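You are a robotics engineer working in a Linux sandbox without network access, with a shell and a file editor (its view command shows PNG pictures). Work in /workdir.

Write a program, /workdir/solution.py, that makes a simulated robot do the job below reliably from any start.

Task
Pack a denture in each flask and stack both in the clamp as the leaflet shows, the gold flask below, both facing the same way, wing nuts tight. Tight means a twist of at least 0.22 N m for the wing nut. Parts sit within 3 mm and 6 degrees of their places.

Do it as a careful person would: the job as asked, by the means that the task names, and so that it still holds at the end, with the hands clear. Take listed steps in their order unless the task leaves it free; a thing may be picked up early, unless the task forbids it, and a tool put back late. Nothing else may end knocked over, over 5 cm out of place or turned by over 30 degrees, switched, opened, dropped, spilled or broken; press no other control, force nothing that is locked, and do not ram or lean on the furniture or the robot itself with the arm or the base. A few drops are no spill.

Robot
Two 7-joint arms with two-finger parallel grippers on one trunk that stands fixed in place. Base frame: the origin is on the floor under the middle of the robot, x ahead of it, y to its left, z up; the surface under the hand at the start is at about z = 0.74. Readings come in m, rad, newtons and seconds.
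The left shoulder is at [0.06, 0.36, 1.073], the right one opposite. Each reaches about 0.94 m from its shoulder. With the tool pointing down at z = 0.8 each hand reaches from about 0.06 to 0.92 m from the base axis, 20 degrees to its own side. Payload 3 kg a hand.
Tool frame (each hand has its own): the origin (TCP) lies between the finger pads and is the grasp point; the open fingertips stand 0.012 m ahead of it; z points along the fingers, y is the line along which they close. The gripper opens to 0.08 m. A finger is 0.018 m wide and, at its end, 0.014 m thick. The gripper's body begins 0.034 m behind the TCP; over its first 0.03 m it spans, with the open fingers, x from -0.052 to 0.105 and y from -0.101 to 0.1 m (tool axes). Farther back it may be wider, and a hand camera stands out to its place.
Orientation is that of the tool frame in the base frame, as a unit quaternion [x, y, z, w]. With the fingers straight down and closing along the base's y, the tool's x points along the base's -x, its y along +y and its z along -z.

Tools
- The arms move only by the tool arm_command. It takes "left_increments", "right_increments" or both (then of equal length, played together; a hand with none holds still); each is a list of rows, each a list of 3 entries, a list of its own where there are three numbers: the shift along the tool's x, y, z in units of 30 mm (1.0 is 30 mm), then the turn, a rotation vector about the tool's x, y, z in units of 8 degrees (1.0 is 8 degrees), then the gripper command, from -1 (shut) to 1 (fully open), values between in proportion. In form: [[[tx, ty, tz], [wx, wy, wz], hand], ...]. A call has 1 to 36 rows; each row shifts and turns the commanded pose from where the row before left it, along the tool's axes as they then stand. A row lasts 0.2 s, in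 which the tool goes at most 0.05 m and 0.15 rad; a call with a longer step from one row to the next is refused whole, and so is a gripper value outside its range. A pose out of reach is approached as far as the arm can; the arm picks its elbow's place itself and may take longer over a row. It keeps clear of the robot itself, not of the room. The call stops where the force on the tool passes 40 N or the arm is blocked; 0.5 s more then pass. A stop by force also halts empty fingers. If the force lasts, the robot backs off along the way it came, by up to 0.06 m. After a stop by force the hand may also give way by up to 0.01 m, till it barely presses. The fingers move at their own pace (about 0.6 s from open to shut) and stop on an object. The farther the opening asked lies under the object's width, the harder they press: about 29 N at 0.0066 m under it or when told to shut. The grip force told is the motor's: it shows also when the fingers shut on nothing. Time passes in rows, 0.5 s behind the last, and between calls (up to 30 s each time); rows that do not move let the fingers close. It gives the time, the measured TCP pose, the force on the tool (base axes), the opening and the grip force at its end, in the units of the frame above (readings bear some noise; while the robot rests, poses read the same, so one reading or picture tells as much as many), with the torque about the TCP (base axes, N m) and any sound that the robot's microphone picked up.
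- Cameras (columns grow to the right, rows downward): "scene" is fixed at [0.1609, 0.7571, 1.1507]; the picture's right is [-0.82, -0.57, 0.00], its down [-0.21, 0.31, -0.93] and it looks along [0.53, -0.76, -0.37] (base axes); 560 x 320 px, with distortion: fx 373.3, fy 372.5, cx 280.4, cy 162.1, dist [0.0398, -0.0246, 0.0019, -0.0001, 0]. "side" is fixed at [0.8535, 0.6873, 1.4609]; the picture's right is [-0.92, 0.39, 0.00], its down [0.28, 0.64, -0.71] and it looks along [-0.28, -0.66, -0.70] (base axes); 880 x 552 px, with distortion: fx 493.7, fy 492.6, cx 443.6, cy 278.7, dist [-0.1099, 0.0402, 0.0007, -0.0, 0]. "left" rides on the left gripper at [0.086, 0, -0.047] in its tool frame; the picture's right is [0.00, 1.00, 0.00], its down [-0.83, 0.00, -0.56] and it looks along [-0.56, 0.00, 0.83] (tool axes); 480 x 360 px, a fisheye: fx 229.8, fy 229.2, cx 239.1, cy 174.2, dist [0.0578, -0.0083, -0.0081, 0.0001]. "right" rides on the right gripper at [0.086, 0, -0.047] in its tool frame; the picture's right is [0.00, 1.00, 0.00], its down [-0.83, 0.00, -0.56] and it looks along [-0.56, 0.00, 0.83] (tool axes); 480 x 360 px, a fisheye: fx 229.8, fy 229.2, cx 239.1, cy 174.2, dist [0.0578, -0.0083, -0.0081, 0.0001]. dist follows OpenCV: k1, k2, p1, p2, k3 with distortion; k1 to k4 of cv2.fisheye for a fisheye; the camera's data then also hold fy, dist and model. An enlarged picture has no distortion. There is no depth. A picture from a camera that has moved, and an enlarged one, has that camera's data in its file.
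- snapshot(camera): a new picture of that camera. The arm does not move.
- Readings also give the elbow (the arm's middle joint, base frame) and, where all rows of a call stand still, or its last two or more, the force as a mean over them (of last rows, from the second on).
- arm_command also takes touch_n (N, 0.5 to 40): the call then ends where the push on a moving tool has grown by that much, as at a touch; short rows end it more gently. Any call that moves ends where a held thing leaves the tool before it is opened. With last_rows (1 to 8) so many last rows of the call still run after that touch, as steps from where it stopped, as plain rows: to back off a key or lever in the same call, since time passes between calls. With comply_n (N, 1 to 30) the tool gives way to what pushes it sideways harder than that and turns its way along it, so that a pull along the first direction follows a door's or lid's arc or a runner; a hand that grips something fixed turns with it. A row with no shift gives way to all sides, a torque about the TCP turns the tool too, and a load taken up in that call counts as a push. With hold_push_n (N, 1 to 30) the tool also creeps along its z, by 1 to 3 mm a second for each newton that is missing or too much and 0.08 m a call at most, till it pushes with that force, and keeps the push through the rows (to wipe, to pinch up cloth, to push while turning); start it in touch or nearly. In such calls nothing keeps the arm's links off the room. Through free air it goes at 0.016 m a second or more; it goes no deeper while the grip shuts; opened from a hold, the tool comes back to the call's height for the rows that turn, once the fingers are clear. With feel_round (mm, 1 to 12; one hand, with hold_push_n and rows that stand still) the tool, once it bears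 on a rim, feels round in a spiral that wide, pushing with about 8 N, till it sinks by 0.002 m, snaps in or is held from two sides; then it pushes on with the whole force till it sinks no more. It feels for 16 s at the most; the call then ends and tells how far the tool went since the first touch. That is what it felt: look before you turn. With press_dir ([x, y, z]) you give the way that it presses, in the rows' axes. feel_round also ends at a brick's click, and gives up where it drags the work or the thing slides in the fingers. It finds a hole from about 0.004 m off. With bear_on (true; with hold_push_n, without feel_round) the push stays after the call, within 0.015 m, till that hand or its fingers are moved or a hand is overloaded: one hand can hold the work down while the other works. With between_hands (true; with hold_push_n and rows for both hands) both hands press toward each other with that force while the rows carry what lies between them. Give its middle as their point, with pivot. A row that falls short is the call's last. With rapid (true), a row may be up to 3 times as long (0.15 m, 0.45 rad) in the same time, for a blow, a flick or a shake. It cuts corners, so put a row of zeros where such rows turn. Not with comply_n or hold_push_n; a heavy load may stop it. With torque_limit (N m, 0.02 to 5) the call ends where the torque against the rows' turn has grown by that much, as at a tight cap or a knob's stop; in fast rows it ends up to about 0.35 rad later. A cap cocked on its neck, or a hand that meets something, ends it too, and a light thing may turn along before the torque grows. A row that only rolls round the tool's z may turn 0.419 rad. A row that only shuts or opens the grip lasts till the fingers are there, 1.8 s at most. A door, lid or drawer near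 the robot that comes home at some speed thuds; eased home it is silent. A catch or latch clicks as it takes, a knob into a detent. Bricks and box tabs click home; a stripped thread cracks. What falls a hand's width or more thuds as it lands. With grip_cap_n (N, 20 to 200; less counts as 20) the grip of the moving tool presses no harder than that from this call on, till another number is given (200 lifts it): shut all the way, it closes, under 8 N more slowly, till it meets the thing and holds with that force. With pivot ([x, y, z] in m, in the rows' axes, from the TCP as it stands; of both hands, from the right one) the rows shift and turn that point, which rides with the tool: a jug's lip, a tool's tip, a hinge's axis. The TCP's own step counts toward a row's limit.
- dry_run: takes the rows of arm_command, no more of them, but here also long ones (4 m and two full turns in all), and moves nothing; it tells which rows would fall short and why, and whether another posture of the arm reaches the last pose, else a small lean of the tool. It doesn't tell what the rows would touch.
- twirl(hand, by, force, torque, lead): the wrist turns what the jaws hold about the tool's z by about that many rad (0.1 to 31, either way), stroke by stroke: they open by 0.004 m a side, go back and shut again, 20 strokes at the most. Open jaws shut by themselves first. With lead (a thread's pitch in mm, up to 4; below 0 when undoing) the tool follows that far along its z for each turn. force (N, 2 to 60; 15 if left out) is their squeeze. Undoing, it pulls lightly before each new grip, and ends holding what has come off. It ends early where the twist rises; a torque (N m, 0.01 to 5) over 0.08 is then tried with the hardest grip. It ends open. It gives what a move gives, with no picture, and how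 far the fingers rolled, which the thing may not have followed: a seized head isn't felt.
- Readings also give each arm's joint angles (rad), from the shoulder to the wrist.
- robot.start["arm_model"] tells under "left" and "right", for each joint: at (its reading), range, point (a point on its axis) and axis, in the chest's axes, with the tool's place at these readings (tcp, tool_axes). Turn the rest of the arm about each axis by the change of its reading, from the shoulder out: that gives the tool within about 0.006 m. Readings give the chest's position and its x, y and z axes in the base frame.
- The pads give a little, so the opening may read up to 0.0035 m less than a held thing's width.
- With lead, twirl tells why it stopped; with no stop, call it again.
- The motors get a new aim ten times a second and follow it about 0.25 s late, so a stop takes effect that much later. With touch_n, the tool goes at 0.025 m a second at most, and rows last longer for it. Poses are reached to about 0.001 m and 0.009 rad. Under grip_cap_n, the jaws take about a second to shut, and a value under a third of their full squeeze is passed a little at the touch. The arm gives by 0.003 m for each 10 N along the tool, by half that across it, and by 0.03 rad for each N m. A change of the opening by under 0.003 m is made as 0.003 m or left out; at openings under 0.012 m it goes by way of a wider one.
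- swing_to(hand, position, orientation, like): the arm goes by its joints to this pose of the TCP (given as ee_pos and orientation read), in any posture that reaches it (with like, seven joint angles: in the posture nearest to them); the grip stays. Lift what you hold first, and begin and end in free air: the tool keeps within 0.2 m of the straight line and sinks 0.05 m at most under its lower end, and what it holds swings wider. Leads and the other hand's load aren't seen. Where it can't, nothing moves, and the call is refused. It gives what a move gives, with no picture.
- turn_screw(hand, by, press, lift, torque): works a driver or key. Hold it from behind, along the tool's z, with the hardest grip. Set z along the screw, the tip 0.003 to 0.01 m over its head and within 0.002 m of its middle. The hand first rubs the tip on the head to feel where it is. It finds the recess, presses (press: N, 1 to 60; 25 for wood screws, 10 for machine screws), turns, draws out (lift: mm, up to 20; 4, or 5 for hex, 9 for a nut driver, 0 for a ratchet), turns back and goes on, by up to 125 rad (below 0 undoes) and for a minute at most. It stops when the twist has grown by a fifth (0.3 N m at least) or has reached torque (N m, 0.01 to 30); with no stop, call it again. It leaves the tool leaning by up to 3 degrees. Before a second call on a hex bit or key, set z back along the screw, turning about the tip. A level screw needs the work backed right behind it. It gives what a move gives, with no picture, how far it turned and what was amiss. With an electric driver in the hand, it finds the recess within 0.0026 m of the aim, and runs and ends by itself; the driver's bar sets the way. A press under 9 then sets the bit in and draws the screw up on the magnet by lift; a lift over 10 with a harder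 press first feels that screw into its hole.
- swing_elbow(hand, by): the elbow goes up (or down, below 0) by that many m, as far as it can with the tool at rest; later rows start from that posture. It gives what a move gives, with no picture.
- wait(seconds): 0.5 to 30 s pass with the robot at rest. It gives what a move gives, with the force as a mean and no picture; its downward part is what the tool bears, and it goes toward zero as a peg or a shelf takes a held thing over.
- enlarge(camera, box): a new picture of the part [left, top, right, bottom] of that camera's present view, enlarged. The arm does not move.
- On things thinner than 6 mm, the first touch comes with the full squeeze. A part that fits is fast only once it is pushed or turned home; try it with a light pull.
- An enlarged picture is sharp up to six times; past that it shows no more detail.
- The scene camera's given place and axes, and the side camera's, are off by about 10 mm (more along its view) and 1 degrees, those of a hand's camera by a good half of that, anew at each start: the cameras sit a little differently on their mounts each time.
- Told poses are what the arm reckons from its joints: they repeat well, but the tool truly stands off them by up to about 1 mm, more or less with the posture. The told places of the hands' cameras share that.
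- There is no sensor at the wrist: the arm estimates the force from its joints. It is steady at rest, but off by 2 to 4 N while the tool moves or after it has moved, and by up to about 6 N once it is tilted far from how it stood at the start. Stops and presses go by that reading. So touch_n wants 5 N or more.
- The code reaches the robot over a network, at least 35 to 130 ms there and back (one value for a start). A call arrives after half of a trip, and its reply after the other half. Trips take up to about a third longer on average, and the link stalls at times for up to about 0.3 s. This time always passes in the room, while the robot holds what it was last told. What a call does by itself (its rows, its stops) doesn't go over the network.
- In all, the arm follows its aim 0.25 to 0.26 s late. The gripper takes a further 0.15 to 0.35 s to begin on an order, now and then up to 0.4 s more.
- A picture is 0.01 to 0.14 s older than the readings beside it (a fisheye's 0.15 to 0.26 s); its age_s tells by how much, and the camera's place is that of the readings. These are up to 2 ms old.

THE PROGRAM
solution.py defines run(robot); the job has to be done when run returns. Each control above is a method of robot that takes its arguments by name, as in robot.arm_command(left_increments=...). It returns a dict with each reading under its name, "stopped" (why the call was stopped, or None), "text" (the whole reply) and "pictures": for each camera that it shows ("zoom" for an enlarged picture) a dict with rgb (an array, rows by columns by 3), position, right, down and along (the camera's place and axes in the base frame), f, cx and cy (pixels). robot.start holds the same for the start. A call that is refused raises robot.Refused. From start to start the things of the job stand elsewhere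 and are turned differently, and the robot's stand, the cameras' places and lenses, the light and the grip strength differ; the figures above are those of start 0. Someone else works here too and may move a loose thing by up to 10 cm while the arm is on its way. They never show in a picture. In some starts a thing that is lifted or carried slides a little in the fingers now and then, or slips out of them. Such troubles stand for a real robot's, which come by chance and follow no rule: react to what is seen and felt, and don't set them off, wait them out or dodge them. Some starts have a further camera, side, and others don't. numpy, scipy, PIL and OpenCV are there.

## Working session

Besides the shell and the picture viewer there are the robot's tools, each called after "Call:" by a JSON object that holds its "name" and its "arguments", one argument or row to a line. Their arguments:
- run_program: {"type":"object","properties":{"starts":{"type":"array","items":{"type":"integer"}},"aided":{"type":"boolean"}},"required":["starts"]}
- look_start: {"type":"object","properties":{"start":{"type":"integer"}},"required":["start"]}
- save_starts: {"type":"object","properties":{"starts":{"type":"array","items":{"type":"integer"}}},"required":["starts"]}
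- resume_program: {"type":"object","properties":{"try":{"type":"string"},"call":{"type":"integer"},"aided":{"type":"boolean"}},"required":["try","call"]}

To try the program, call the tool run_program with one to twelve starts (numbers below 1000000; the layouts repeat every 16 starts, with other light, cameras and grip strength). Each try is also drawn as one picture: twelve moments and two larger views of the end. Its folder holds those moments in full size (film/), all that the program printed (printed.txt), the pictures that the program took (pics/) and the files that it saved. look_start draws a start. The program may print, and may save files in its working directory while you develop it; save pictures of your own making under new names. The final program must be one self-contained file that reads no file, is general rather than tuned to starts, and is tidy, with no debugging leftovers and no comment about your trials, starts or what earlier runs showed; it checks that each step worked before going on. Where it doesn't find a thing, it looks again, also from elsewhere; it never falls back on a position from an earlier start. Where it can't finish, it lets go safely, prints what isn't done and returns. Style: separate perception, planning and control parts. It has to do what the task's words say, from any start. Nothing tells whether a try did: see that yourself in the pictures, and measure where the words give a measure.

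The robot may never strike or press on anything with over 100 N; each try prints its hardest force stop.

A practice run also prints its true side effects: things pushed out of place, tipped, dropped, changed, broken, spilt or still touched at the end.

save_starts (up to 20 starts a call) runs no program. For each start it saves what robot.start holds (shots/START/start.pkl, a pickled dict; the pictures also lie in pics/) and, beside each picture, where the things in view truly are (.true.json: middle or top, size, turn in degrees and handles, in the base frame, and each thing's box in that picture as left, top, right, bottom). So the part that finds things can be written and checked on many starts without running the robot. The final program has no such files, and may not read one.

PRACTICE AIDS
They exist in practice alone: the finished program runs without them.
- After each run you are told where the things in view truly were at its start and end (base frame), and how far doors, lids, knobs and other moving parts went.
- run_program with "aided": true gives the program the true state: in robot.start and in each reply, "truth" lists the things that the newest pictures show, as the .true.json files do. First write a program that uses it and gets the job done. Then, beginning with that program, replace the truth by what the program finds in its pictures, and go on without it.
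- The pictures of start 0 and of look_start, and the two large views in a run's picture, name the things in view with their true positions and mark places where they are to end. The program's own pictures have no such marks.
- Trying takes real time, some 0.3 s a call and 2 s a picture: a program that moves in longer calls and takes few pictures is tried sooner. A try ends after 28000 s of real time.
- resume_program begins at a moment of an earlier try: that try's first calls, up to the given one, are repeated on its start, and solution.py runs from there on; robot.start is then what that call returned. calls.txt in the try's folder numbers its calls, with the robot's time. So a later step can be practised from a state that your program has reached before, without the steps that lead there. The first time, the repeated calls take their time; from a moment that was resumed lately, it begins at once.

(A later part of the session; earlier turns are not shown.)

```bash
cd /workdir && cat src/26_stereo.py src/28_scene.py src/30_plan.py
```

```text
def stereo_points(main, others):
    """Points on whatever has edges or print, found by laying the pictures on level after level."""
    def grey(picture):
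        return cv2.pyrDown(np.sqrt(picture.rgb.mean(2, dtype=np.float32) + 20))

    def mean(image):
        return cv2.blur(image, (7, 7))

    image, sources = grey(main), [grey(other) for other in others]
    height, width = image.shape
    frame = np.float32([(0, 0), (width, 0), (width, height), (0, height)])
    variance = mean(image * image) - mean(image) ** 2
    depth = main.eye[2] - TABLE_Z
    levels = main.eye[2] - 1 / np.linspace(1 / (depth + 0.01), 1 / (depth - 0.22), 90)
    matches = np.ones((len(levels), height, width), np.float32)
    for match, z in zip(matches, levels):
        for other, source in zip(others, sources):
            warp = cv2.getPerspectiveTransform(np.float32(other.project(main.on_level(2 * frame, z)) / 2), frame)
            laid = cv2.warpPerspective(source, warp, (width, height))
            spread = np.maximum(variance * (mean(laid * laid) - mean(laid) ** 2), 1e-6)
            alike = (mean(image * laid) - mean(image) * mean(laid)) / np.sqrt(spread)
            np.minimum(match, alike * (cv2.erode(laid, np.ones((9, 9))) > 0), out=match)
    best = matches.argmax(0)
    rival = np.where(abs(np.arange(len(levels))[:, None, None] - best) > 5, matches, 0).max(0)
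    on_edge = np.hypot(cv2.Sobel(image, -1, 1, 0), cv2.Sobel(image, -1, 0, 1)) > 1.5
    sure = (matches.max(0) > np.maximum(0.86, rival + 0.08)) & (variance > 0.04) & (matches[0] != 0)
    index = cv2.filterSpeckles(np.where(sure, best, -9).astype(np.int16), -9, 60, 2)[0]
    rows, columns = np.nonzero((index >= 0) & on_edge)
    return main.on_level(2.0 * np.c_[columns, rows], levels[index[rows, columns], None])


def highest(points, cell):
    """The highest of the points in each square of a grid."""
    points = points[np.argsort(-points[:, 2], kind="stable")]
    return points[np.unique(np.round(points[:, :2] / cell) @ (1e4, 1), return_index=True)[1]]


class Scene:
    """What is known of the bench."""

    def __init__(self):
        self.clamp = None
        self.stack = []                     # parts fitted in the clamp
        self.loose = []                     # parts still to fit, and the peg board
        self.doubtful = []                  # further things that look like small parts
        self.clutter = np.zeros((0, 3))     # points on everything else

    @property
    def things(self):
        return ([self.clamp] if self.clamp else []) + self.stack + self.loose

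    def move_clamp(self, pose):
        if self.clamp is None:
            self.clamp = Thing(CLAMP, "silver", pose)
        change = nearest_twin(CLAMP, pose, self.clamp.pose) @ inverse(self.clamp.pose)
        for thing in [self.clamp] + self.stack:
            thing.pose = change @ thing.pose

    def read_survey(self, triples):
        """Replace what is known of the loose things by what the triples of pictures show."""
        pictures = [picture for triple in triples for picture in triple]
        self.loose, self.doubtful = [], []
        for kind in KINDS:
            wanted = list(kind.colours)
            for thing in self.stack:
                if thing.kind is kind:
                    wanted.remove(thing.colour)
            found = list(candidates(kind, pictures, self.things)) if wanted else []
            for thing in sorted(found, key=lambda thing: -thing.score):
                rivals = [other for other in self.things + self.doubtful if other.kind.small == kind.small]
                if thing.score < (0.35 if kind.small else 0.6) or any(
                        thing.overlap(other) > 0.6 for other in rivals if other.kind not in (CLAMP, BOARD)):
                    continue
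                if thing.colour not in wanted:
                    self.doubtful += [thing] * kind.small
                    continue
                wanted.remove(thing.colour)
                if kind is CLAMP:
                    self.move_clamp(thing.pose)
                else:
                    self.loose.append(thing)
        self.read_clutter(np.vstack([stereo_points(triple[0], triple[1:]) for triple in triples]))

    def read_clutter(self, points):
        """Keep the points that belong to no known thing."""
        points = points[points[:, 2] > TABLE_Z + 6 * MM]
        if self.things:
            known = np.vstack([apply(thing.pose, thing.kind.mesh.surface) for thing in self.things])
            points = points[cKDTree(known[:, :2]).query(points[:, :2])[0] > 14 * MM]
        self.clutter = highest(points, 5 * MM)

    def obstacles(self, without=None):
        """Points on top of everything, and columns under the high ones."""
        tops = highest(np.vstack([self.clutter] + [apply(thing.pose, thing.kind.mesh.surface)
                                                   for thing in self.things if thing is not without]), 3 * MM)
        columns = (highest(tops, 6 * MM)[:, None] - np.outer(np.arange(1, 16), (0, 0, 0.014))).reshape(-1, 3)
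        return np.vstack([tops, columns[columns[:, 2] > TABLE_Z + 0.008]])

    def blockers(self, subject):
        """The triangles of the things that may hide the subject."""
        return [apply(thing.pose, thing.kind.mesh.triangles) for thing in self.things
                if thing is not subject and not (subject.kind is POST and thing.kind is CLAMP)
                and np.linalg.norm(thing.middle - subject.middle) < thing.kind.mesh.radius + 0.1]

    def rider_of(self, thing):
        """A small part that rests on the thing, if there is one."""
        return next((other for other in self.loose
                     if other.kind.small and not thing.kind.small and other.overlap(thing) > 0.03), None)


def nearest_twin(kind, pose, reference):
    """Of the poses in which a part looks the same, the one turned most like the reference."""
    angle = yaw_of(inverse(pose) @ reference)
    return pose @ turn(z=angle - wrap(angle, kind.period) if kind.period else angle)


# =============================================================================
# Planning
# =============================================================================

DOWN = turn(y=np.pi)                    # the tool pointing down, its camera toward the robot
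OUTWARD = {"left": 1, "right": -1}
UPPER_ARM, FOREARM, FOREARM_CRANK = 0.3266, 0.3928, 12.1 * DEG
WRIST_RISE, WRIST_OFFSET = 0.207, 0.088
ROLL_MIDDLE, ROLL_SPAN = -0.785, 2.7    # of the last joint, a margin left
PAD_TIP, PAD_HALF_WIDTH = 12 * MM, 9 * MM
THREAD_LEAD = 1.25 * MM / (2 * np.pi)
POST_TOP = TABLE_Z + POST_HEIGHT * MM
HAND_BOXES = MM * np.array([
    [(-23, -101, -100), (23, 101, -34)],    # palm
    [(-32, -40, -104), (32, 40, -64)],      # flange
    [(-53, -16, -88), (0, 16, -46)],        # block opposite the camera
    [(20, -5, -105), (90, 5, -55)],         # camera stalk
    [(73, -12, -76), (106, 12, -34)],       # camera
    [(-26, -88, -140), (26, 88, -100)]])    # guiding grip


def finger_boxes(gap):
    one = MM * np.array([[(-9, 0, -6.5), (9, 14.5, 11)], [(-10, 8, -15), (10, 21, -6.5)],
                         [(-10.5, 11, -36), (10.5, 25.5, -15)]]) + (0, gap / 2, 0)
    return np.concatenate([one, np.sort(one * (1, -1, 1), axis=1)])


def box_corners(boxes):
    return np.array([corner for box in boxes for corner in itertools.product(*box.T)])


def box_clearance(boxes, points):
    """The least distance of points (one in each column) from any of the boxes."""
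    return (abs(points - boxes.mean(1)[..., None]) - np.ptp(boxes, axis=1)[..., None] / 2).max(1).min(initial=1.0)


def cylinder_clearance(middle, axis, radius, half_length, points):
    points = points - middle[:, None]
    along = axis @ points
    return np.maximum(np.sqrt(abs((points ** 2).sum(0) - along ** 2)) - radius, abs(along) - half_length).min(initial=1.0)


HAND_CORNERS = box_corners(HAND_BOXES)


def shoulder_of(side):
    return np.array([0.06, 0.36 * OUTWARD[side], 1.073])


class Posture:
    """How an arm, elbow up, stands for a pose of its tool."""

    def __init__(self, side, tool):
        axis = tool[:3, 2]
        flange = tool[:3, 3] - WRIST_RISE * axis - shoulder_of(side)
        outward, pitch = unit(flange * (1, 1, 0)), -0.6
        for _ in range(3):
            ahead = outward + (0, 0, np.tan(max(pitch, -1.0)))
            link = unit(ahead - (ahead @ axis) * axis)
            wrist = flange - WRIST_OFFSET * link
            stretch, outward = np.linalg.norm(wrist), unit(wrist * (1, 1, 0))
            bend = np.arccos(min((FOREARM ** 2 + stretch ** 2 - UPPER_ARM ** 2) / (2 * FOREARM * stretch), 1))
            pitch = np.arcsin(wrist[2] / stretch) - bend - FOREARM_CRANK
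        self.link = link @ tool[:3, :3]
        self.hinge = OUTWARD[side] * np.array([-self.link[1], self.link[0], 0])
        self.forearm = (outward * np.cos(pitch) + (0, 0, np.sin(pitch))) @ tool[:3, :3]
        roll = abs(wrap(OUTWARD[side] * np.arctan2(-self.link[1], -self.link[0]) - ROLL_MIDDLE))
        kink = self.forearm @ self.link
        sideways = abs(outward[0] * axis[1] - outward[1] * axis[0])
        self.reachable = 0.22 < stretch < 0.708 and roll < ROLL_SPAN and kink > -0.42 and tool[1, 3] * OUTWARD[side] > -0.14
        self.strain = ((max(stretch - 0.66, 0) / 0.04) ** 2 + (max(roll - 2.0, 0) / 0.7) ** 2
                       + 12 * sideways * max(0.5 - kink, 0) + 3 * max(-tool[1, 3] * OUTWARD[side], 0))

    def clearance(self, points):
        """The least distance of points, given in the tool frame, from the wrist and the forearm."""
        axis = np.array([0, 0, 1.0])
        flange = -WRIST_RISE * axis
        wrist = flange - WRIST_OFFSET * self.link
        solids = [(flange, axis, 0.045, 0.11), ((flange + wrist) / 2, axis, 0.048, 0.05),
                  (wrist + 0.035 * self.hinge, self.hinge, 0.049, 0.092),
                  (wrist - 0.1 * self.forearm + 0.085 * self.hinge, self.forearm, 0.046, 0.1),
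                  (wrist - 0.2 * self.forearm, self.forearm, 0.06, 0.1)]
        return min(cylinder_clearance(*solid, points) for solid in solids) if points.size else 1.0


class Surroundings:
    """The obstacles that matter to a hand at work near a point."""

    def __init__(self, obstacles, point, margin=2.5 * MM):
        apart, height = np.linalg.norm(obstacles[:, :2] - point[:2], axis=1), obstacles[:, 2] - TABLE_Z
        self.close = obstacles[apart < 0.085]
        self.near = obstacles[(apart < 0.2) & (height > 0.008)]
        self.tall = obstacles[(apart < 0.5) & (height > 0.07)]
        self.margin, self.costs = margin, {}

    def cost(self, side, tool, gap):
        """How awkward a pose of the tool is; infinite if it is out of reach or the arm would touch something."""
        key = side, gap, *np.round(tool.ravel(), 4)
        if key not in self.costs:
            self.costs[key] = self.assess(Posture(side, tool), tool, finger_boxes(gap))
        return self.costs[key]

    def assess(self, posture, tool, fingers):
        def local(points, above=0.0):
            return np.ascontiguousarray(apply(inverse(tool), points[points[:, 2] > above]).T)

        _, rightmost, hand_z = apply(tool, HAND_CORNERS).min(0)
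        finger_z = tool[2, 3] + (fingers * tool[2, :3]).min(1).sum(1).min()
        if not posture.reachable or min(finger_z, hand_z) < TABLE_Z + self.margin - 2.5 * MM \
                or rightmost < BENCH[0, 1] - 0.01:
            return np.inf
        finger_room = box_clearance(fingers, local(self.close, finger_z - 0.5 * MM))
        if finger_room < self.margin - 2.2 * MM:
            return np.inf
        room = min(hand_z - TABLE_Z, box_clearance(HAND_BOXES, local(self.near, hand_z - 0.014)),
                   posture.clearance(local(self.tall)))
        if room < self.margin:
            return np.inf
        return (posture.strain + 4 * max(1 - finger_room / 0.005, 0) ** 2 + 6 * max(1 - room / 0.014, 0) ** 2
                + 4 * max(-tool[2, 0], 0))


@dataclass(frozen=True)
class Grip:
    """A way to pinch a part, in its frame, in millimetres and degrees."""
    at: tuple               # the middle between the two contacts
    direction: float        # along which the fingers close
    width: float
    height: float           # how far the pinched faces reach above the contacts
    depth: float            # how far the fingertips may reach below them
    cost: float = 0.0


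def wall_grips(z, height, depth, narrow):
    """Pinches of a flask's wall; its narrow facets cost extra."""
    facets = [(0, 38.6, 90, 0), (0, -38.6, 90, narrow)]
    for side in (-1, 1):
        facets += [(side * 18.8, -35.3, side * -68.7, 2 * narrow), (side * 32.4, -25.8, side * -40.6, 2 * narrow),
                   (side * 42.6, 10, 0, narrow)]
    return [Grip((x, y, z), direction, 7, height, depth, cost) for x, y, direction, cost in facets]


def ridge_grips(z, depth, extra):
    return [Grip((0, 1, z), 90, 45.5 + extra, 2.5, depth), Grip((0, 8, z), 0, 51 + extra, 2.5, depth, 0.3)] + [
        Grip((side * -3.9, 3.2, z), side * -50.7, 53.5 + extra, 2.5, depth, 0.2) for side in (-1, 1)]


def round_grips(z, width, height, depth, cost=0.0):
    return [Grip((0, 0, z), direction, width, height, depth, cost) for direction in range(0, 180, 15)]


GRIPS = {
    BOTTOM: wall_grips(23, 3, 8.5, 0.5),
    TOP: wall_grips(32.5, 1, 3.7, 2.5),
    LID: [Grip((0, 0, 15.5), 90, 14.8, 1.5, 3), Grip((0, 0, 15.5), 0, 32.8, 1.5, 3, 0.5)],
    MOULD: ridge_grips(23.5, 3.4, 0),
    DENTURE: ridge_grips(5.5, 3.8, 5.4),
    DISC: round_grips(9, 12, 2, 4.2),
    BAR: [Grip((x, 0, 6), 90, 40, 2, 4.5, abs(x) / 7) for x in range(-60, 61, 15)],
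    SPRING: round_grips(15, 18, 4, 12),
    WASHER: round_grips(3.5, 24, 3, 2.8),
    NUT: [Grip((0, 0, 5), 90, 17, 4, 4.2), Grip((0, 0, 16.5), 0, 36.2, 2, 12, 1.0)],
}


@dataclass
class Pinch:
    """How a part is taken: where the tool stands, and how the part then sits in the tool frame."""
    grip: Grip
    tool: np.ndarray
    held: np.ndarray
    opening: float
    cost: float
    side: str = ""


def release_opening(grip):
    return max(grip.width + 6, 14) * MM


def pinches(thing, grip, attitudes, offsets):
    """Ways to realise a grip. An attitude is a lean about the pads' axis and two skews of that axis, in degrees."""
    at = np.array(grip.at) * MM
    contact = apply(thing.pose, at)
    depths = (1, 4, 9) if tilt_of(thing.pose) > 8 * DEG else (grip.depth, 0.6 * grip.depth)
    floors = {max(contact[2] - depth * MM, TABLE_Z + 0.6 * MM) for depth in depths}
    for flip, (lean, spin, skew) in itertools.product((-90, 90), attitudes):
        square = shift(*at) @ turn(z=(grip.direction + flip) * DEG) @ DOWN
        tool = thing.pose @ square @ turn(skew * DEG, 0, spin * DEG) @ turn(y=lean * DEG)
        rise_x, rise_y, rise_z = tool[2, :3]
        if -rise_z < np.cos(61 * DEG) or abs(rise_y) > 0.6 or not any(Posture(side, tool).reachable for side in SIDES):
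            continue
        awkward = grip.cost + min((lean / 25) ** 2, 5) + (abs(spin) + abs(skew)) / 4 + 3 * (1 + rise_z) + 8 * abs(rise_y)
        for floor, aside in itertools.product(floors, np.array(offsets) * MM):
            room = contact[2] - floor - (PAD_HALF_WIDTH - aside) * abs(rise_x) - (grip.width / 2 + 17) * MM * abs(rise_y)
            cover = min(room / -rise_z + 1.5 * MM * abs(rise_x), 12 * MM)
            hold = cover + (grip.height - grip.width / 2 * np.sin(abs(skew) * DEG)) * MM
            if hold > 1.5 * MM:
                reach = shift(aside * np.copysign(1, rise_x), 0, cover - PAD_TIP)
                for slack, extra in ((10, 0.0), (5, 2.5)):
                    yield Pinch(grip, tool @ reach, inverse(square @ turn(y=lean * DEG) @ reach),
                                max(grip.width + slack, 14) * MM, awkward + abs(aside) * 100 + 12 * MM / hold + extra)


def plan_pinch(thing, obstacles, onward, square=False):
    """The easiest way to take a thing, counting what onward(side, pinch, limit) asks for letting it go."""
    if not thing.kind.period and tilt_of(thing.pose) > 4 * DEG:
        thing.pose = thing.pose @ turn(z=np.arctan2(thing.pose[2, 1], thing.pose[2, 0]))
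    skews = list(itertools.product((0, 7), range(-21, 22, 7))) if thing.kind.small else [(0, 0)]
    plain = [(lean, 0, 0) for lean in (0, -10, 10, -22, 22, -35, 35)], (0, 3.5)
    fine = [(lean, *skew) for lean in range(-180, 180, 5) for skew in skews], (0, -3.5, 3.5, -6.5, 6.5)
    origin = Surroundings(obstacles, thing.middle)
    best, best_cost = None, np.inf
    for search in [([(0, 0, 0)], (0,))] if square else (plain, fine):
        choices = [pinch for grip in GRIPS[thing.kind][:1 if square else None] for pinch in pinches(thing, grip, *search)]
        for pinch, side in itertools.product(sorted(choices, key=lambda pinch: pinch.cost), SIDES):
            if pinch.cost > best_cost - 0.3:
                break
            cost = pinch.cost + origin.cost(side, pinch.tool, pinch.opening)
            if cost < best_cost:
                cost += onward(side, pinch, best_cost - cost)
            if cost < best_cost:
                best, best_cost = replace(pinch, side=side, cost=cost), cost
        if best_cost < 10:
            break
    return best


class Places:
    """Poses in which a part may be let go, as (pose, cost) pairs."""

    def __init__(self, poses, obstacles, margin=2.5 * MM):
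        self.poses = poses
        self.around = cache(lambda x, y: Surroundings(obstacles, (x, y), margin))

    def best(self, side, grip, held, limit=np.inf):
        """The cost and pose that suit a part held so; no pose if none costs less than the limit."""
        chosen = None
        for pose, cost in self.poses:
            if cost < limit:
                cost += self.around(*pose[:2, 3].round(2)).cost(side, pose @ inverse(held), release_opening(grip))
            if cost < limit:
                limit, chosen = cost, pose
        return (np.inf if chosen is None else limit), chosen

    def cost(self, side, pinch, limit):
        return self.best(side, pinch.grip, pinch.held, limit)[0]


def twins(kind, pose):
    """The poses in which a part may be let go for a seat, with costs. Some fall shut from a slant, as on a hinge."""
    edge, height = {DISC: (20, 0), LID: (42, 6.8)}.get(kind, (0, 0))
    targets = []
    for slant in (0, -7, 7, -11, 11, -15, 15) if edge else (0,):
        hinge = shift(0, -np.sign(slant) * edge * MM, height * MM)
        targets += [(pose @ hinge @ turn(x=slant * DEG) @ inverse(hinge) @ turn(z=yaw), abs(slant) / 4 + slant / 30)
                    for yaw in np.arange(0, 2 * np.pi - 1e-6, kind.period or 15 * DEG)]
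    return targets


def free_spots(obstacles, radius, count=5):
    """Bare places on the table that the arms reach with ease, the best first."""
    spots = grid_moves((0.16, 0.3), 0.02, np.eye(3)[:2]) + (0.55, 0, TABLE_Z)
    room = cKDTree(obstacles[:, :2]).query(spots[:, :2])[0] - radius
    headroom = cKDTree(obstacles[obstacles[:, 2] > TABLE_Z + 0.05, :2]).query(spots[:, :2])[0]
    merit = np.minimum(room, 0.04) + 0.5 * np.minimum(headroom, 0.14) - 0.15 * np.maximum(abs(spots[:, 1]), 0.08)
    usable = room > min(0.008, room.max() - MM)
    chosen = []
    for spot in spots[usable][np.argsort(-merit[usable])]:
        if len(chosen) < count and all(np.linalg.norm(spot - other) > 0.11 for other in chosen):
            chosen.append(spot)
    return chosen


def uprightest(kind, held):
    """How nearly upright a part held so can be let go over the table: a cost, and its pose over the origin."""
    options = []
    for lean in np.arange(-60, 61, 2.5):
        tool = DOWN @ turn(y=lean * DEG)
        pose = tool @ held
        foot = apply(pose, kind.mesh.corners)[:, 2].min()
        hand = apply(tool, np.vstack([HAND_CORNERS, box_corners(finger_boxes(0))]))[:, 2].min()
        options.append((tilt_of(pose) / DEG / 3 + (lean / 40) ** 2 + 300 * max(foot - hand, 0),
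                        shift(*-apply(pose, kind.mesh.middle)[:2], -min(foot, hand)) @ pose))
    return min(options, key=lambda option: option[0])


def resting_places(kind, held, obstacles):
    """Where a part held so can be stood on the table."""
    _, pose = uprightest(kind, held)
    spots = free_spots(obstacles, kind.mesh.radius * (1 + np.sin(tilt_of(pose))))
    return Places([(shift(*spot) @ turn(z=yaw * DEG) @ pose, 0.4 * rank)
                   for rank, spot in enumerate(spots) for yaw in range(0, 360, 30)], obstacles, 0)


def middle_spin(side, point):
    """The spin of a tool at this point that leaves the last joint in the middle of its range."""
    x, y, _ = point - shoulder_of(side)
    return np.arctan2(y, x) + OUTWARD[side] * ROLL_MIDDLE


def lean_and_spin(side, tool):
    """A tool's attitude as a lean from the vertical and a spin that the last joint can follow."""
    axis = np.cross((0, 0, -1), tool[:3, 2])
    lean = unit(axis) * np.arccos(np.clip(-tool[2, 2], -1, 1))
    middle = middle_spin(side, tool[:3, 3])
    return np.r_[lean[:2], middle + wrap(yaw_of(turn(*-lean) @ tool @ DOWN) - middle)]


class Linkage:
    """An arm's joints, as the robot describes them."""

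    def __init__(self, side, start):
        self.side, self.chest = side, shift(*start["chest position"])
        self.model = {name: np.array(values) for name, values in start["arm_model"][side].items()}

    def tool_at(self, joints):
        pose = self.chest
        for point, axis, angle in zip(self.model["point"], self.model["axis"], joints - self.model["at"]):
            pose = pose @ shift(*point) @ turn(*axis * angle) @ shift(*-point)
        return pose @ pose_of(self.model["tool_axes"].T, self.model["tcp"])

    def joints_for(self, tool):
        """The joint angles that reach a pose with the elbow upright."""
        def miss(free):
            pose = self.tool_at(np.insert(free, 2, 0))
            return np.r_[(pose - tool)[:3, 3], 0.3 * turn_between(tool, pose)]

        x, y, _ = tool[:3, 3] - shoulder_of(self.side)
        bearing, spin = OUTWARD[self.side] * np.array([np.arctan2(y, x), lean_and_spin(self.side, tool)[2]])
        low, high = np.delete(self.model["range"], 2, 0).T
        guess = np.clip([-bearing, 0.3, 1.9, 0, 1.0, spin - bearing], low + 0.1, high - 0.1)
        return np.insert(least_squares(miss, guess, bounds=(low, high)).x, 2, 0)


def plan_stroke(side, nut):
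    """Where the tool takes a nut on its post, and how far the wrist can then turn it."""
    last = middle_spin(side, nut[:3, 3]) - np.pi / 2
    angle = (yaw_of(nut) - last - 0.7) % np.pi + 0.7
    return shift(*nut[:3, 3]) @ shift(z=PAD_TIP + 2.5 * MM) @ turn(z=last + angle) @ DOWN, angle


def path_between(side, start, end, step, turn_step=0.13):
    """Poses along a straight line, the wrist turning the way that keeps it off its limit."""
    first, last = (np.r_[pose[:3, 3], lean_and_spin(side, pose)] for pose in (start, end))
    count = int(max(distance(start, end) / step, np.linalg.norm(last[3:] - first[3:]) * 1.05 / turn_step)) + 1
    return [shift(*state[:3]) @ turn(*state[3:5]) @ turn(z=state[5]) @ DOWN
            for state in np.linspace(first, last, count + 1)[1:]]


@dataclass
class Step:
    """One picture of the leaflet: a part, and how it sits on the part of an earlier step."""
    kind: Kind
    colour: str
    support: int            # how many steps back; 0 for the clamp
    rise: float             # above the support's foot, mm
    entry: float = 0.0      # how far above its seat the part first meets the stack, mm
    posts: tuple = ()       # the posts that it slides over


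def leaflet_steps():
    steps = []
    for colour, support, rise in (("gold", 0, 14), ("silver", 1, 11.8)):
        steps += [Step(BOTTOM, colour, support, rise, 8), Step(DISC, "gold", 1, 8.8, 5), Step(MOULD, "gold", 2, 13, 20),
                  Step(DENTURE, "red", 1, 19.3, 8), Step(TOP, colour, 4, 27, 23), Step(LID, colour, 1, 29.2, 7)]
    steps.append(Step(BAR, "blue", 1, 11.8, posts=(0, 1)))
    steps += [Step(SPRING, "red", 1 + post, 11.8, posts=(post,)) for post in (0, 1)]
    steps += [Step(WASHER, "silver", 2, 22, posts=(post,)) for post in (0, 1)]
    return steps + [Step(NUT, "gold", 2, 14.4, posts=(post,)) for post in (0, 1)]
```

```bash
cd /workdir && cat src/40_arm.py
```

```text
# =============================================================================
# Control
# =============================================================================

class Mishap(Exception):
    """Something turned out other than planned; the job looks again and retries."""


@dataclass
class Load:
    """What a hand holds, and its pose in the tool frame."""
    thing: Thing
    grip: Grip
    pose: np.ndarray


class Arm:
    def __init__(self, robot, side):
        self.robot, self.side = robot, side
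        self.reply = robot.start
        self.lens = robot.snapshot(camera=side)["pictures"][side]
        self.linkage = Linkage(side, robot.start)
        self.mount = NOMINAL_MOUNT
        self.opening = self.gap
        self.load = None

    def reading(self, name):
        return np.array(self.reply[f"{self.side}_{name}"])

    @property
    def gap(self):
        return float(self.reading("finger_gap"))

    @property
    def tool(self):
        return pose_of(Rotation.from_quat(self.reading("orientation")).as_matrix(), self.reading("ee_pos"))

    def send(self, steps, **guards):
        """Play steps given in the tool frame. Returns whether a guard or an obstacle ended them early."""
        jaws = float(np.clip(self.opening / 0.04 - 1, -1, 1))
        rows = [[(step[:3, 3] / 0.03).tolist(), (turn_between(np.eye(4), step) / (8 * DEG)).tolist(), jaws]
                for step in steps]
        for first in range(0, len(rows), 36):
            if self.take_reply(self.robot.arm_command(**{f"{self.side}_increments": rows[first:first + 36]}, **guards)):
                return True
        return False

    def take_reply(self, reply):
        """Note the readings after a motion. Returns why it was stopped, if it was."""
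        self.reply = reply
        if self.load:
            self.load.thing.pose = self.tool @ self.load.pose
            if "left the tool" in (reply["stopped"] or "") or self.gap < 0.3 * self.load.grip.width * MM:
                lost, self.load = self.load.thing, None
                raise Mishap(f"the {lost.kind.name} slipped out of the fingers")
        return reply["stopped"]

    def move(self, *waypoints, step=0.045, **guards):
        """Go through the waypoints. Without guards, being stopped is a mishap."""
        poses = [self.tool]
        for waypoint in waypoints:
            poses += path_between(self.side, poses[-1], waypoint, step)
        stopped = self.send([inverse(here) @ there for here, there in zip(poses, poses[1:])], **guards)
        if stopped and not guards:
            raise Mishap(f"the {self.side} arm was stopped: {self.reply['stopped']}")
        return stopped

    def creep(self, *waypoints):
        """Go slowly where there is little room, and stop at a touch."""
        if self.move(*waypoints, step=0.01, touch_n=14):
            raise Mishap(f"something is in the way of the {self.side} hand")

    def settle(self, goal, tolerance=0.4 * MM):
        """Go to a pose in free air, correcting what the joints' friction leaves over."""
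        for _ in range(4):
            self.move(goal, step=0.025)
            if np.linalg.norm((self.tool - goal)[:2, 3]) < tolerance and distance(self.tool, goal) < 1.5 * MM:
                return
        if distance(self.tool, goal) > 3 * MM:
            raise Mishap(f"the {self.side} arm can't reach its goal")

    def clear_height(self, tool):
        """The height at which a tool of this attitude, and its load, pass over the posts."""
        points = HAND_CORNERS
        if self.load:
            points = np.vstack([points, apply(self.load.pose, self.load.thing.kind.mesh.corners)])
        return max(POST_TOP + 0.025 - (points @ tool[2, :3]).min(), POST_TOP + 0.055)

    def rise_to(self, height):
        if self.tool[2, 3] < height - 0.004:
            self.move(at_least(self.tool, height))

    def travel(self, goal):
        """Go up, over everything, and down to the goal. Far ways go by the joints, which keeps the elbow upright."""
        height = max(self.clear_height(pose) for pose in [self.tool] + path_between(self.side, self.tool, goal, 1.0))
        self.rise_to(height)
        if np.linalg.norm((self.tool - goal)[:2, 3]) < 0.11 and np.linalg.norm(turn_between(self.tool, goal)) < 0.6:
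            self.move(at_least(goal, height), goal, step=0.025)
            return
        way = np.linspace(self.reading("joint angles"), self.linkage.joints_for(at_least(goal, height)), 12)
        sag = max(0, *(self.clear_height(pose) - pose[2, 3] for pose in map(self.linkage.tool_at, way)))
        self.rise_to(self.tool[2, 3] + sag)
        above = at_least(goal, max(height, goal[2, 3]) + sag)
        try:
            if self.take_reply(self.robot.swing_to(hand=self.side, position=above[:3, 3].tolist(),
                                                   orientation=Rotation.from_matrix(above[:3, :3]).as_quat().tolist(),
                                                   like=self.linkage.joints_for(above).tolist())):
                raise Mishap(f"the {self.side} arm was stopped: {self.reply['stopped']}")
        except self.robot.Refused:
            self.move(above)
        if distance(self.tool, goal) > 4 * MM or not self.load and abs(self.gap - self.opening) > 2 * MM:
            self.move(goal, step=0.02)

    def park(self):
        goal = shift(0.38, 0.38 * OUTWARD[self.side], 1.06) @ DOWN
        if distance(self.tool, goal) > 0.04:
            self.travel(goal)

    def open_to(self, opening):
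        self.opening, self.load = opening, None
        self.send([np.eye(4)])

    def enlarge(self, middle, half):
        """A picture of a square part of the hand camera's view."""
        height, width = self.lens["rgb"].shape[:2]
        middle = np.clip(middle, half, (width - half, height - half))
        shot = self.robot.enlarge(camera=self.side, box=[*(middle - half).tolist(), *(middle + half).tolist()])
        shot = shot["pictures"]["zoom"]
        axes = Rotation.from_matrix(np.stack([shot["right"], shot["down"], shot["along"]], 1)).as_matrix()
        tool = pose_of(axes @ NOMINAL_MOUNT[:3, :3].T, self.reading("ee_pos"))
        hand = np.concatenate([PALM.triangles, Mesh(finger_faces(self.gap - 1.5 * MM)).triangles * (1.05, 1.03, 1.1)])
        return Picture(shot["rgb"], shot["f"], (shot["cx"], shot["cy"]), tool @ self.mount, apply(tool, hand))

    def look(self, points, margin):
        """A picture that frames the points with a margin round them."""
        points = (points[:, None] + grid_moves([margin] * 3, margin) * 0.8).reshape(-1, 3)
        local = apply(inverse(self.tool @ self.mount), points)
        angles = np.minimum(np.arctan2(np.hypot(local[:, 0], local[:, 1]), local[:, 2]), 1.2)
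        angles *= np.polyval([*self.lens["dist"][::-1], 1], angles ** 2)
        pixels = unit(local[:, :2]) * angles[:, None] * self.lens["f"] + (self.lens["cx"], self.lens["cy"])
        low, high = np.clip([pixels.min(0), pixels.max(0)], (35, 10), (445, 325))
        half = np.clip((high - low).max() / 2, 40, 130)
        return self.enlarge(np.minimum((low + high) / 2, (445 - half, 325 - half)), half)

    def look_at(self, thing, margin=8 * MM):
        return self.look(apply(thing.pose, thing.kind.mesh.corners), margin)

    def calibrate(self):
        """Find where the hand's camera really sits by looking at the fingers."""
        for lean in (50, 35, 20):
            self.move(shift(0.36, 0.22 * OUTWARD[self.side], 1.06) @ turn(y=lean * DEG) @ DOWN)
            shots = []
            for opening in (0.02, 0.08):
                self.open_to(opening)
                self.open_to(opening)
                for finger in (-1, 1):
                    picture = self.enlarge((self.lens["cx"] + finger * 2350 * (opening / 2 + 0.01), 280), 65)
                    shots.append((Picture(picture.rgb, picture.focal, picture.centre, NOMINAL_MOUNT), self.gap))
            fit = calibrate_mount(shots)
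            if fit.score > 0.7:
                self.mount = fit.pose
                return
        raise Mishap(f"the {self.side} camera doesn't show the fingers")

    def survey(self, offset):
        """Triples of pictures that cover this arm's half of the bench."""
        self.opening = 0.08
        triples = []
        for x, y, lean, row in ((0.42, 0.115, 18, 110), (0.58, 0.115, 14, 110), (0.69, 0.115, 0, 125),
                                (0.72, 0.34, 2, 120), (0.58, 0.34, 14, 110), (0.42, 0.34, 18, 110)):
            triples.append([])
            for back, aside in ((0, 0), (0, 0.04), (0.04, 0)):
                eye = shift(x - back - offset, (y + aside - offset) * OUTWARD[self.side], 1.09)
                self.travel(eye @ turn(y=lean * DEG) @ DOWN @ shift(*-NOMINAL_MOUNT[:3, 3]))
                triples[-1].append(self.enlarge((240, row), 100))
        return triples

    def check_load(self, blockers):
        """Measure how the load sits in the fingers."""
        kind, believed = self.load.thing.kind, self.load.pose
        pinch = apply(believed, np.array(self.load.grip.at) * MM)

        def look(margin):
            picture = self.look_at(self.load.thing, margin)
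            return picture.variant(blockers, picture.pose @ inverse(self.mount))

        def search(picture, sags, span, play):
            guesses = [shift(*pinch) @ turn(x * DEG, y * DEG) @ shift(*-pinch) @ believed for x, y in sags]
            return locate(kind.mesh, [picture], guesses, (span, 2 * MM, span),
                          [span / 8, 0.3 * MM, span / 5, play, play, 2 * DEG], 4, np.array(self.load.grip.at) * MM)

        close = look(7 * MM)
        fits = [search(close, [(0, 0)], 3 * MM, play) for play in (0.02 * DEG, 3 * DEG)]
        if plainest(fits).score < 0.55:
            wide = look(18 * MM)
            fits += [search(wide, [(0, 0)], 12 * MM, 0.5 * DEG),
                     search(wide, itertools.product(range(-21, 22, 7), range(-42, 43, 7)), 12 * MM, 4 * DEG)]
        fit = plainest(fits)
        if fit.score < 0.35:
            raise Mishap(f"the {kind.name} can't be made out in the fingers")
        self.load.pose = nearest_twin(kind, fit.pose, believed)
        self.load.thing.pose = self.tool @ self.load.pose
```

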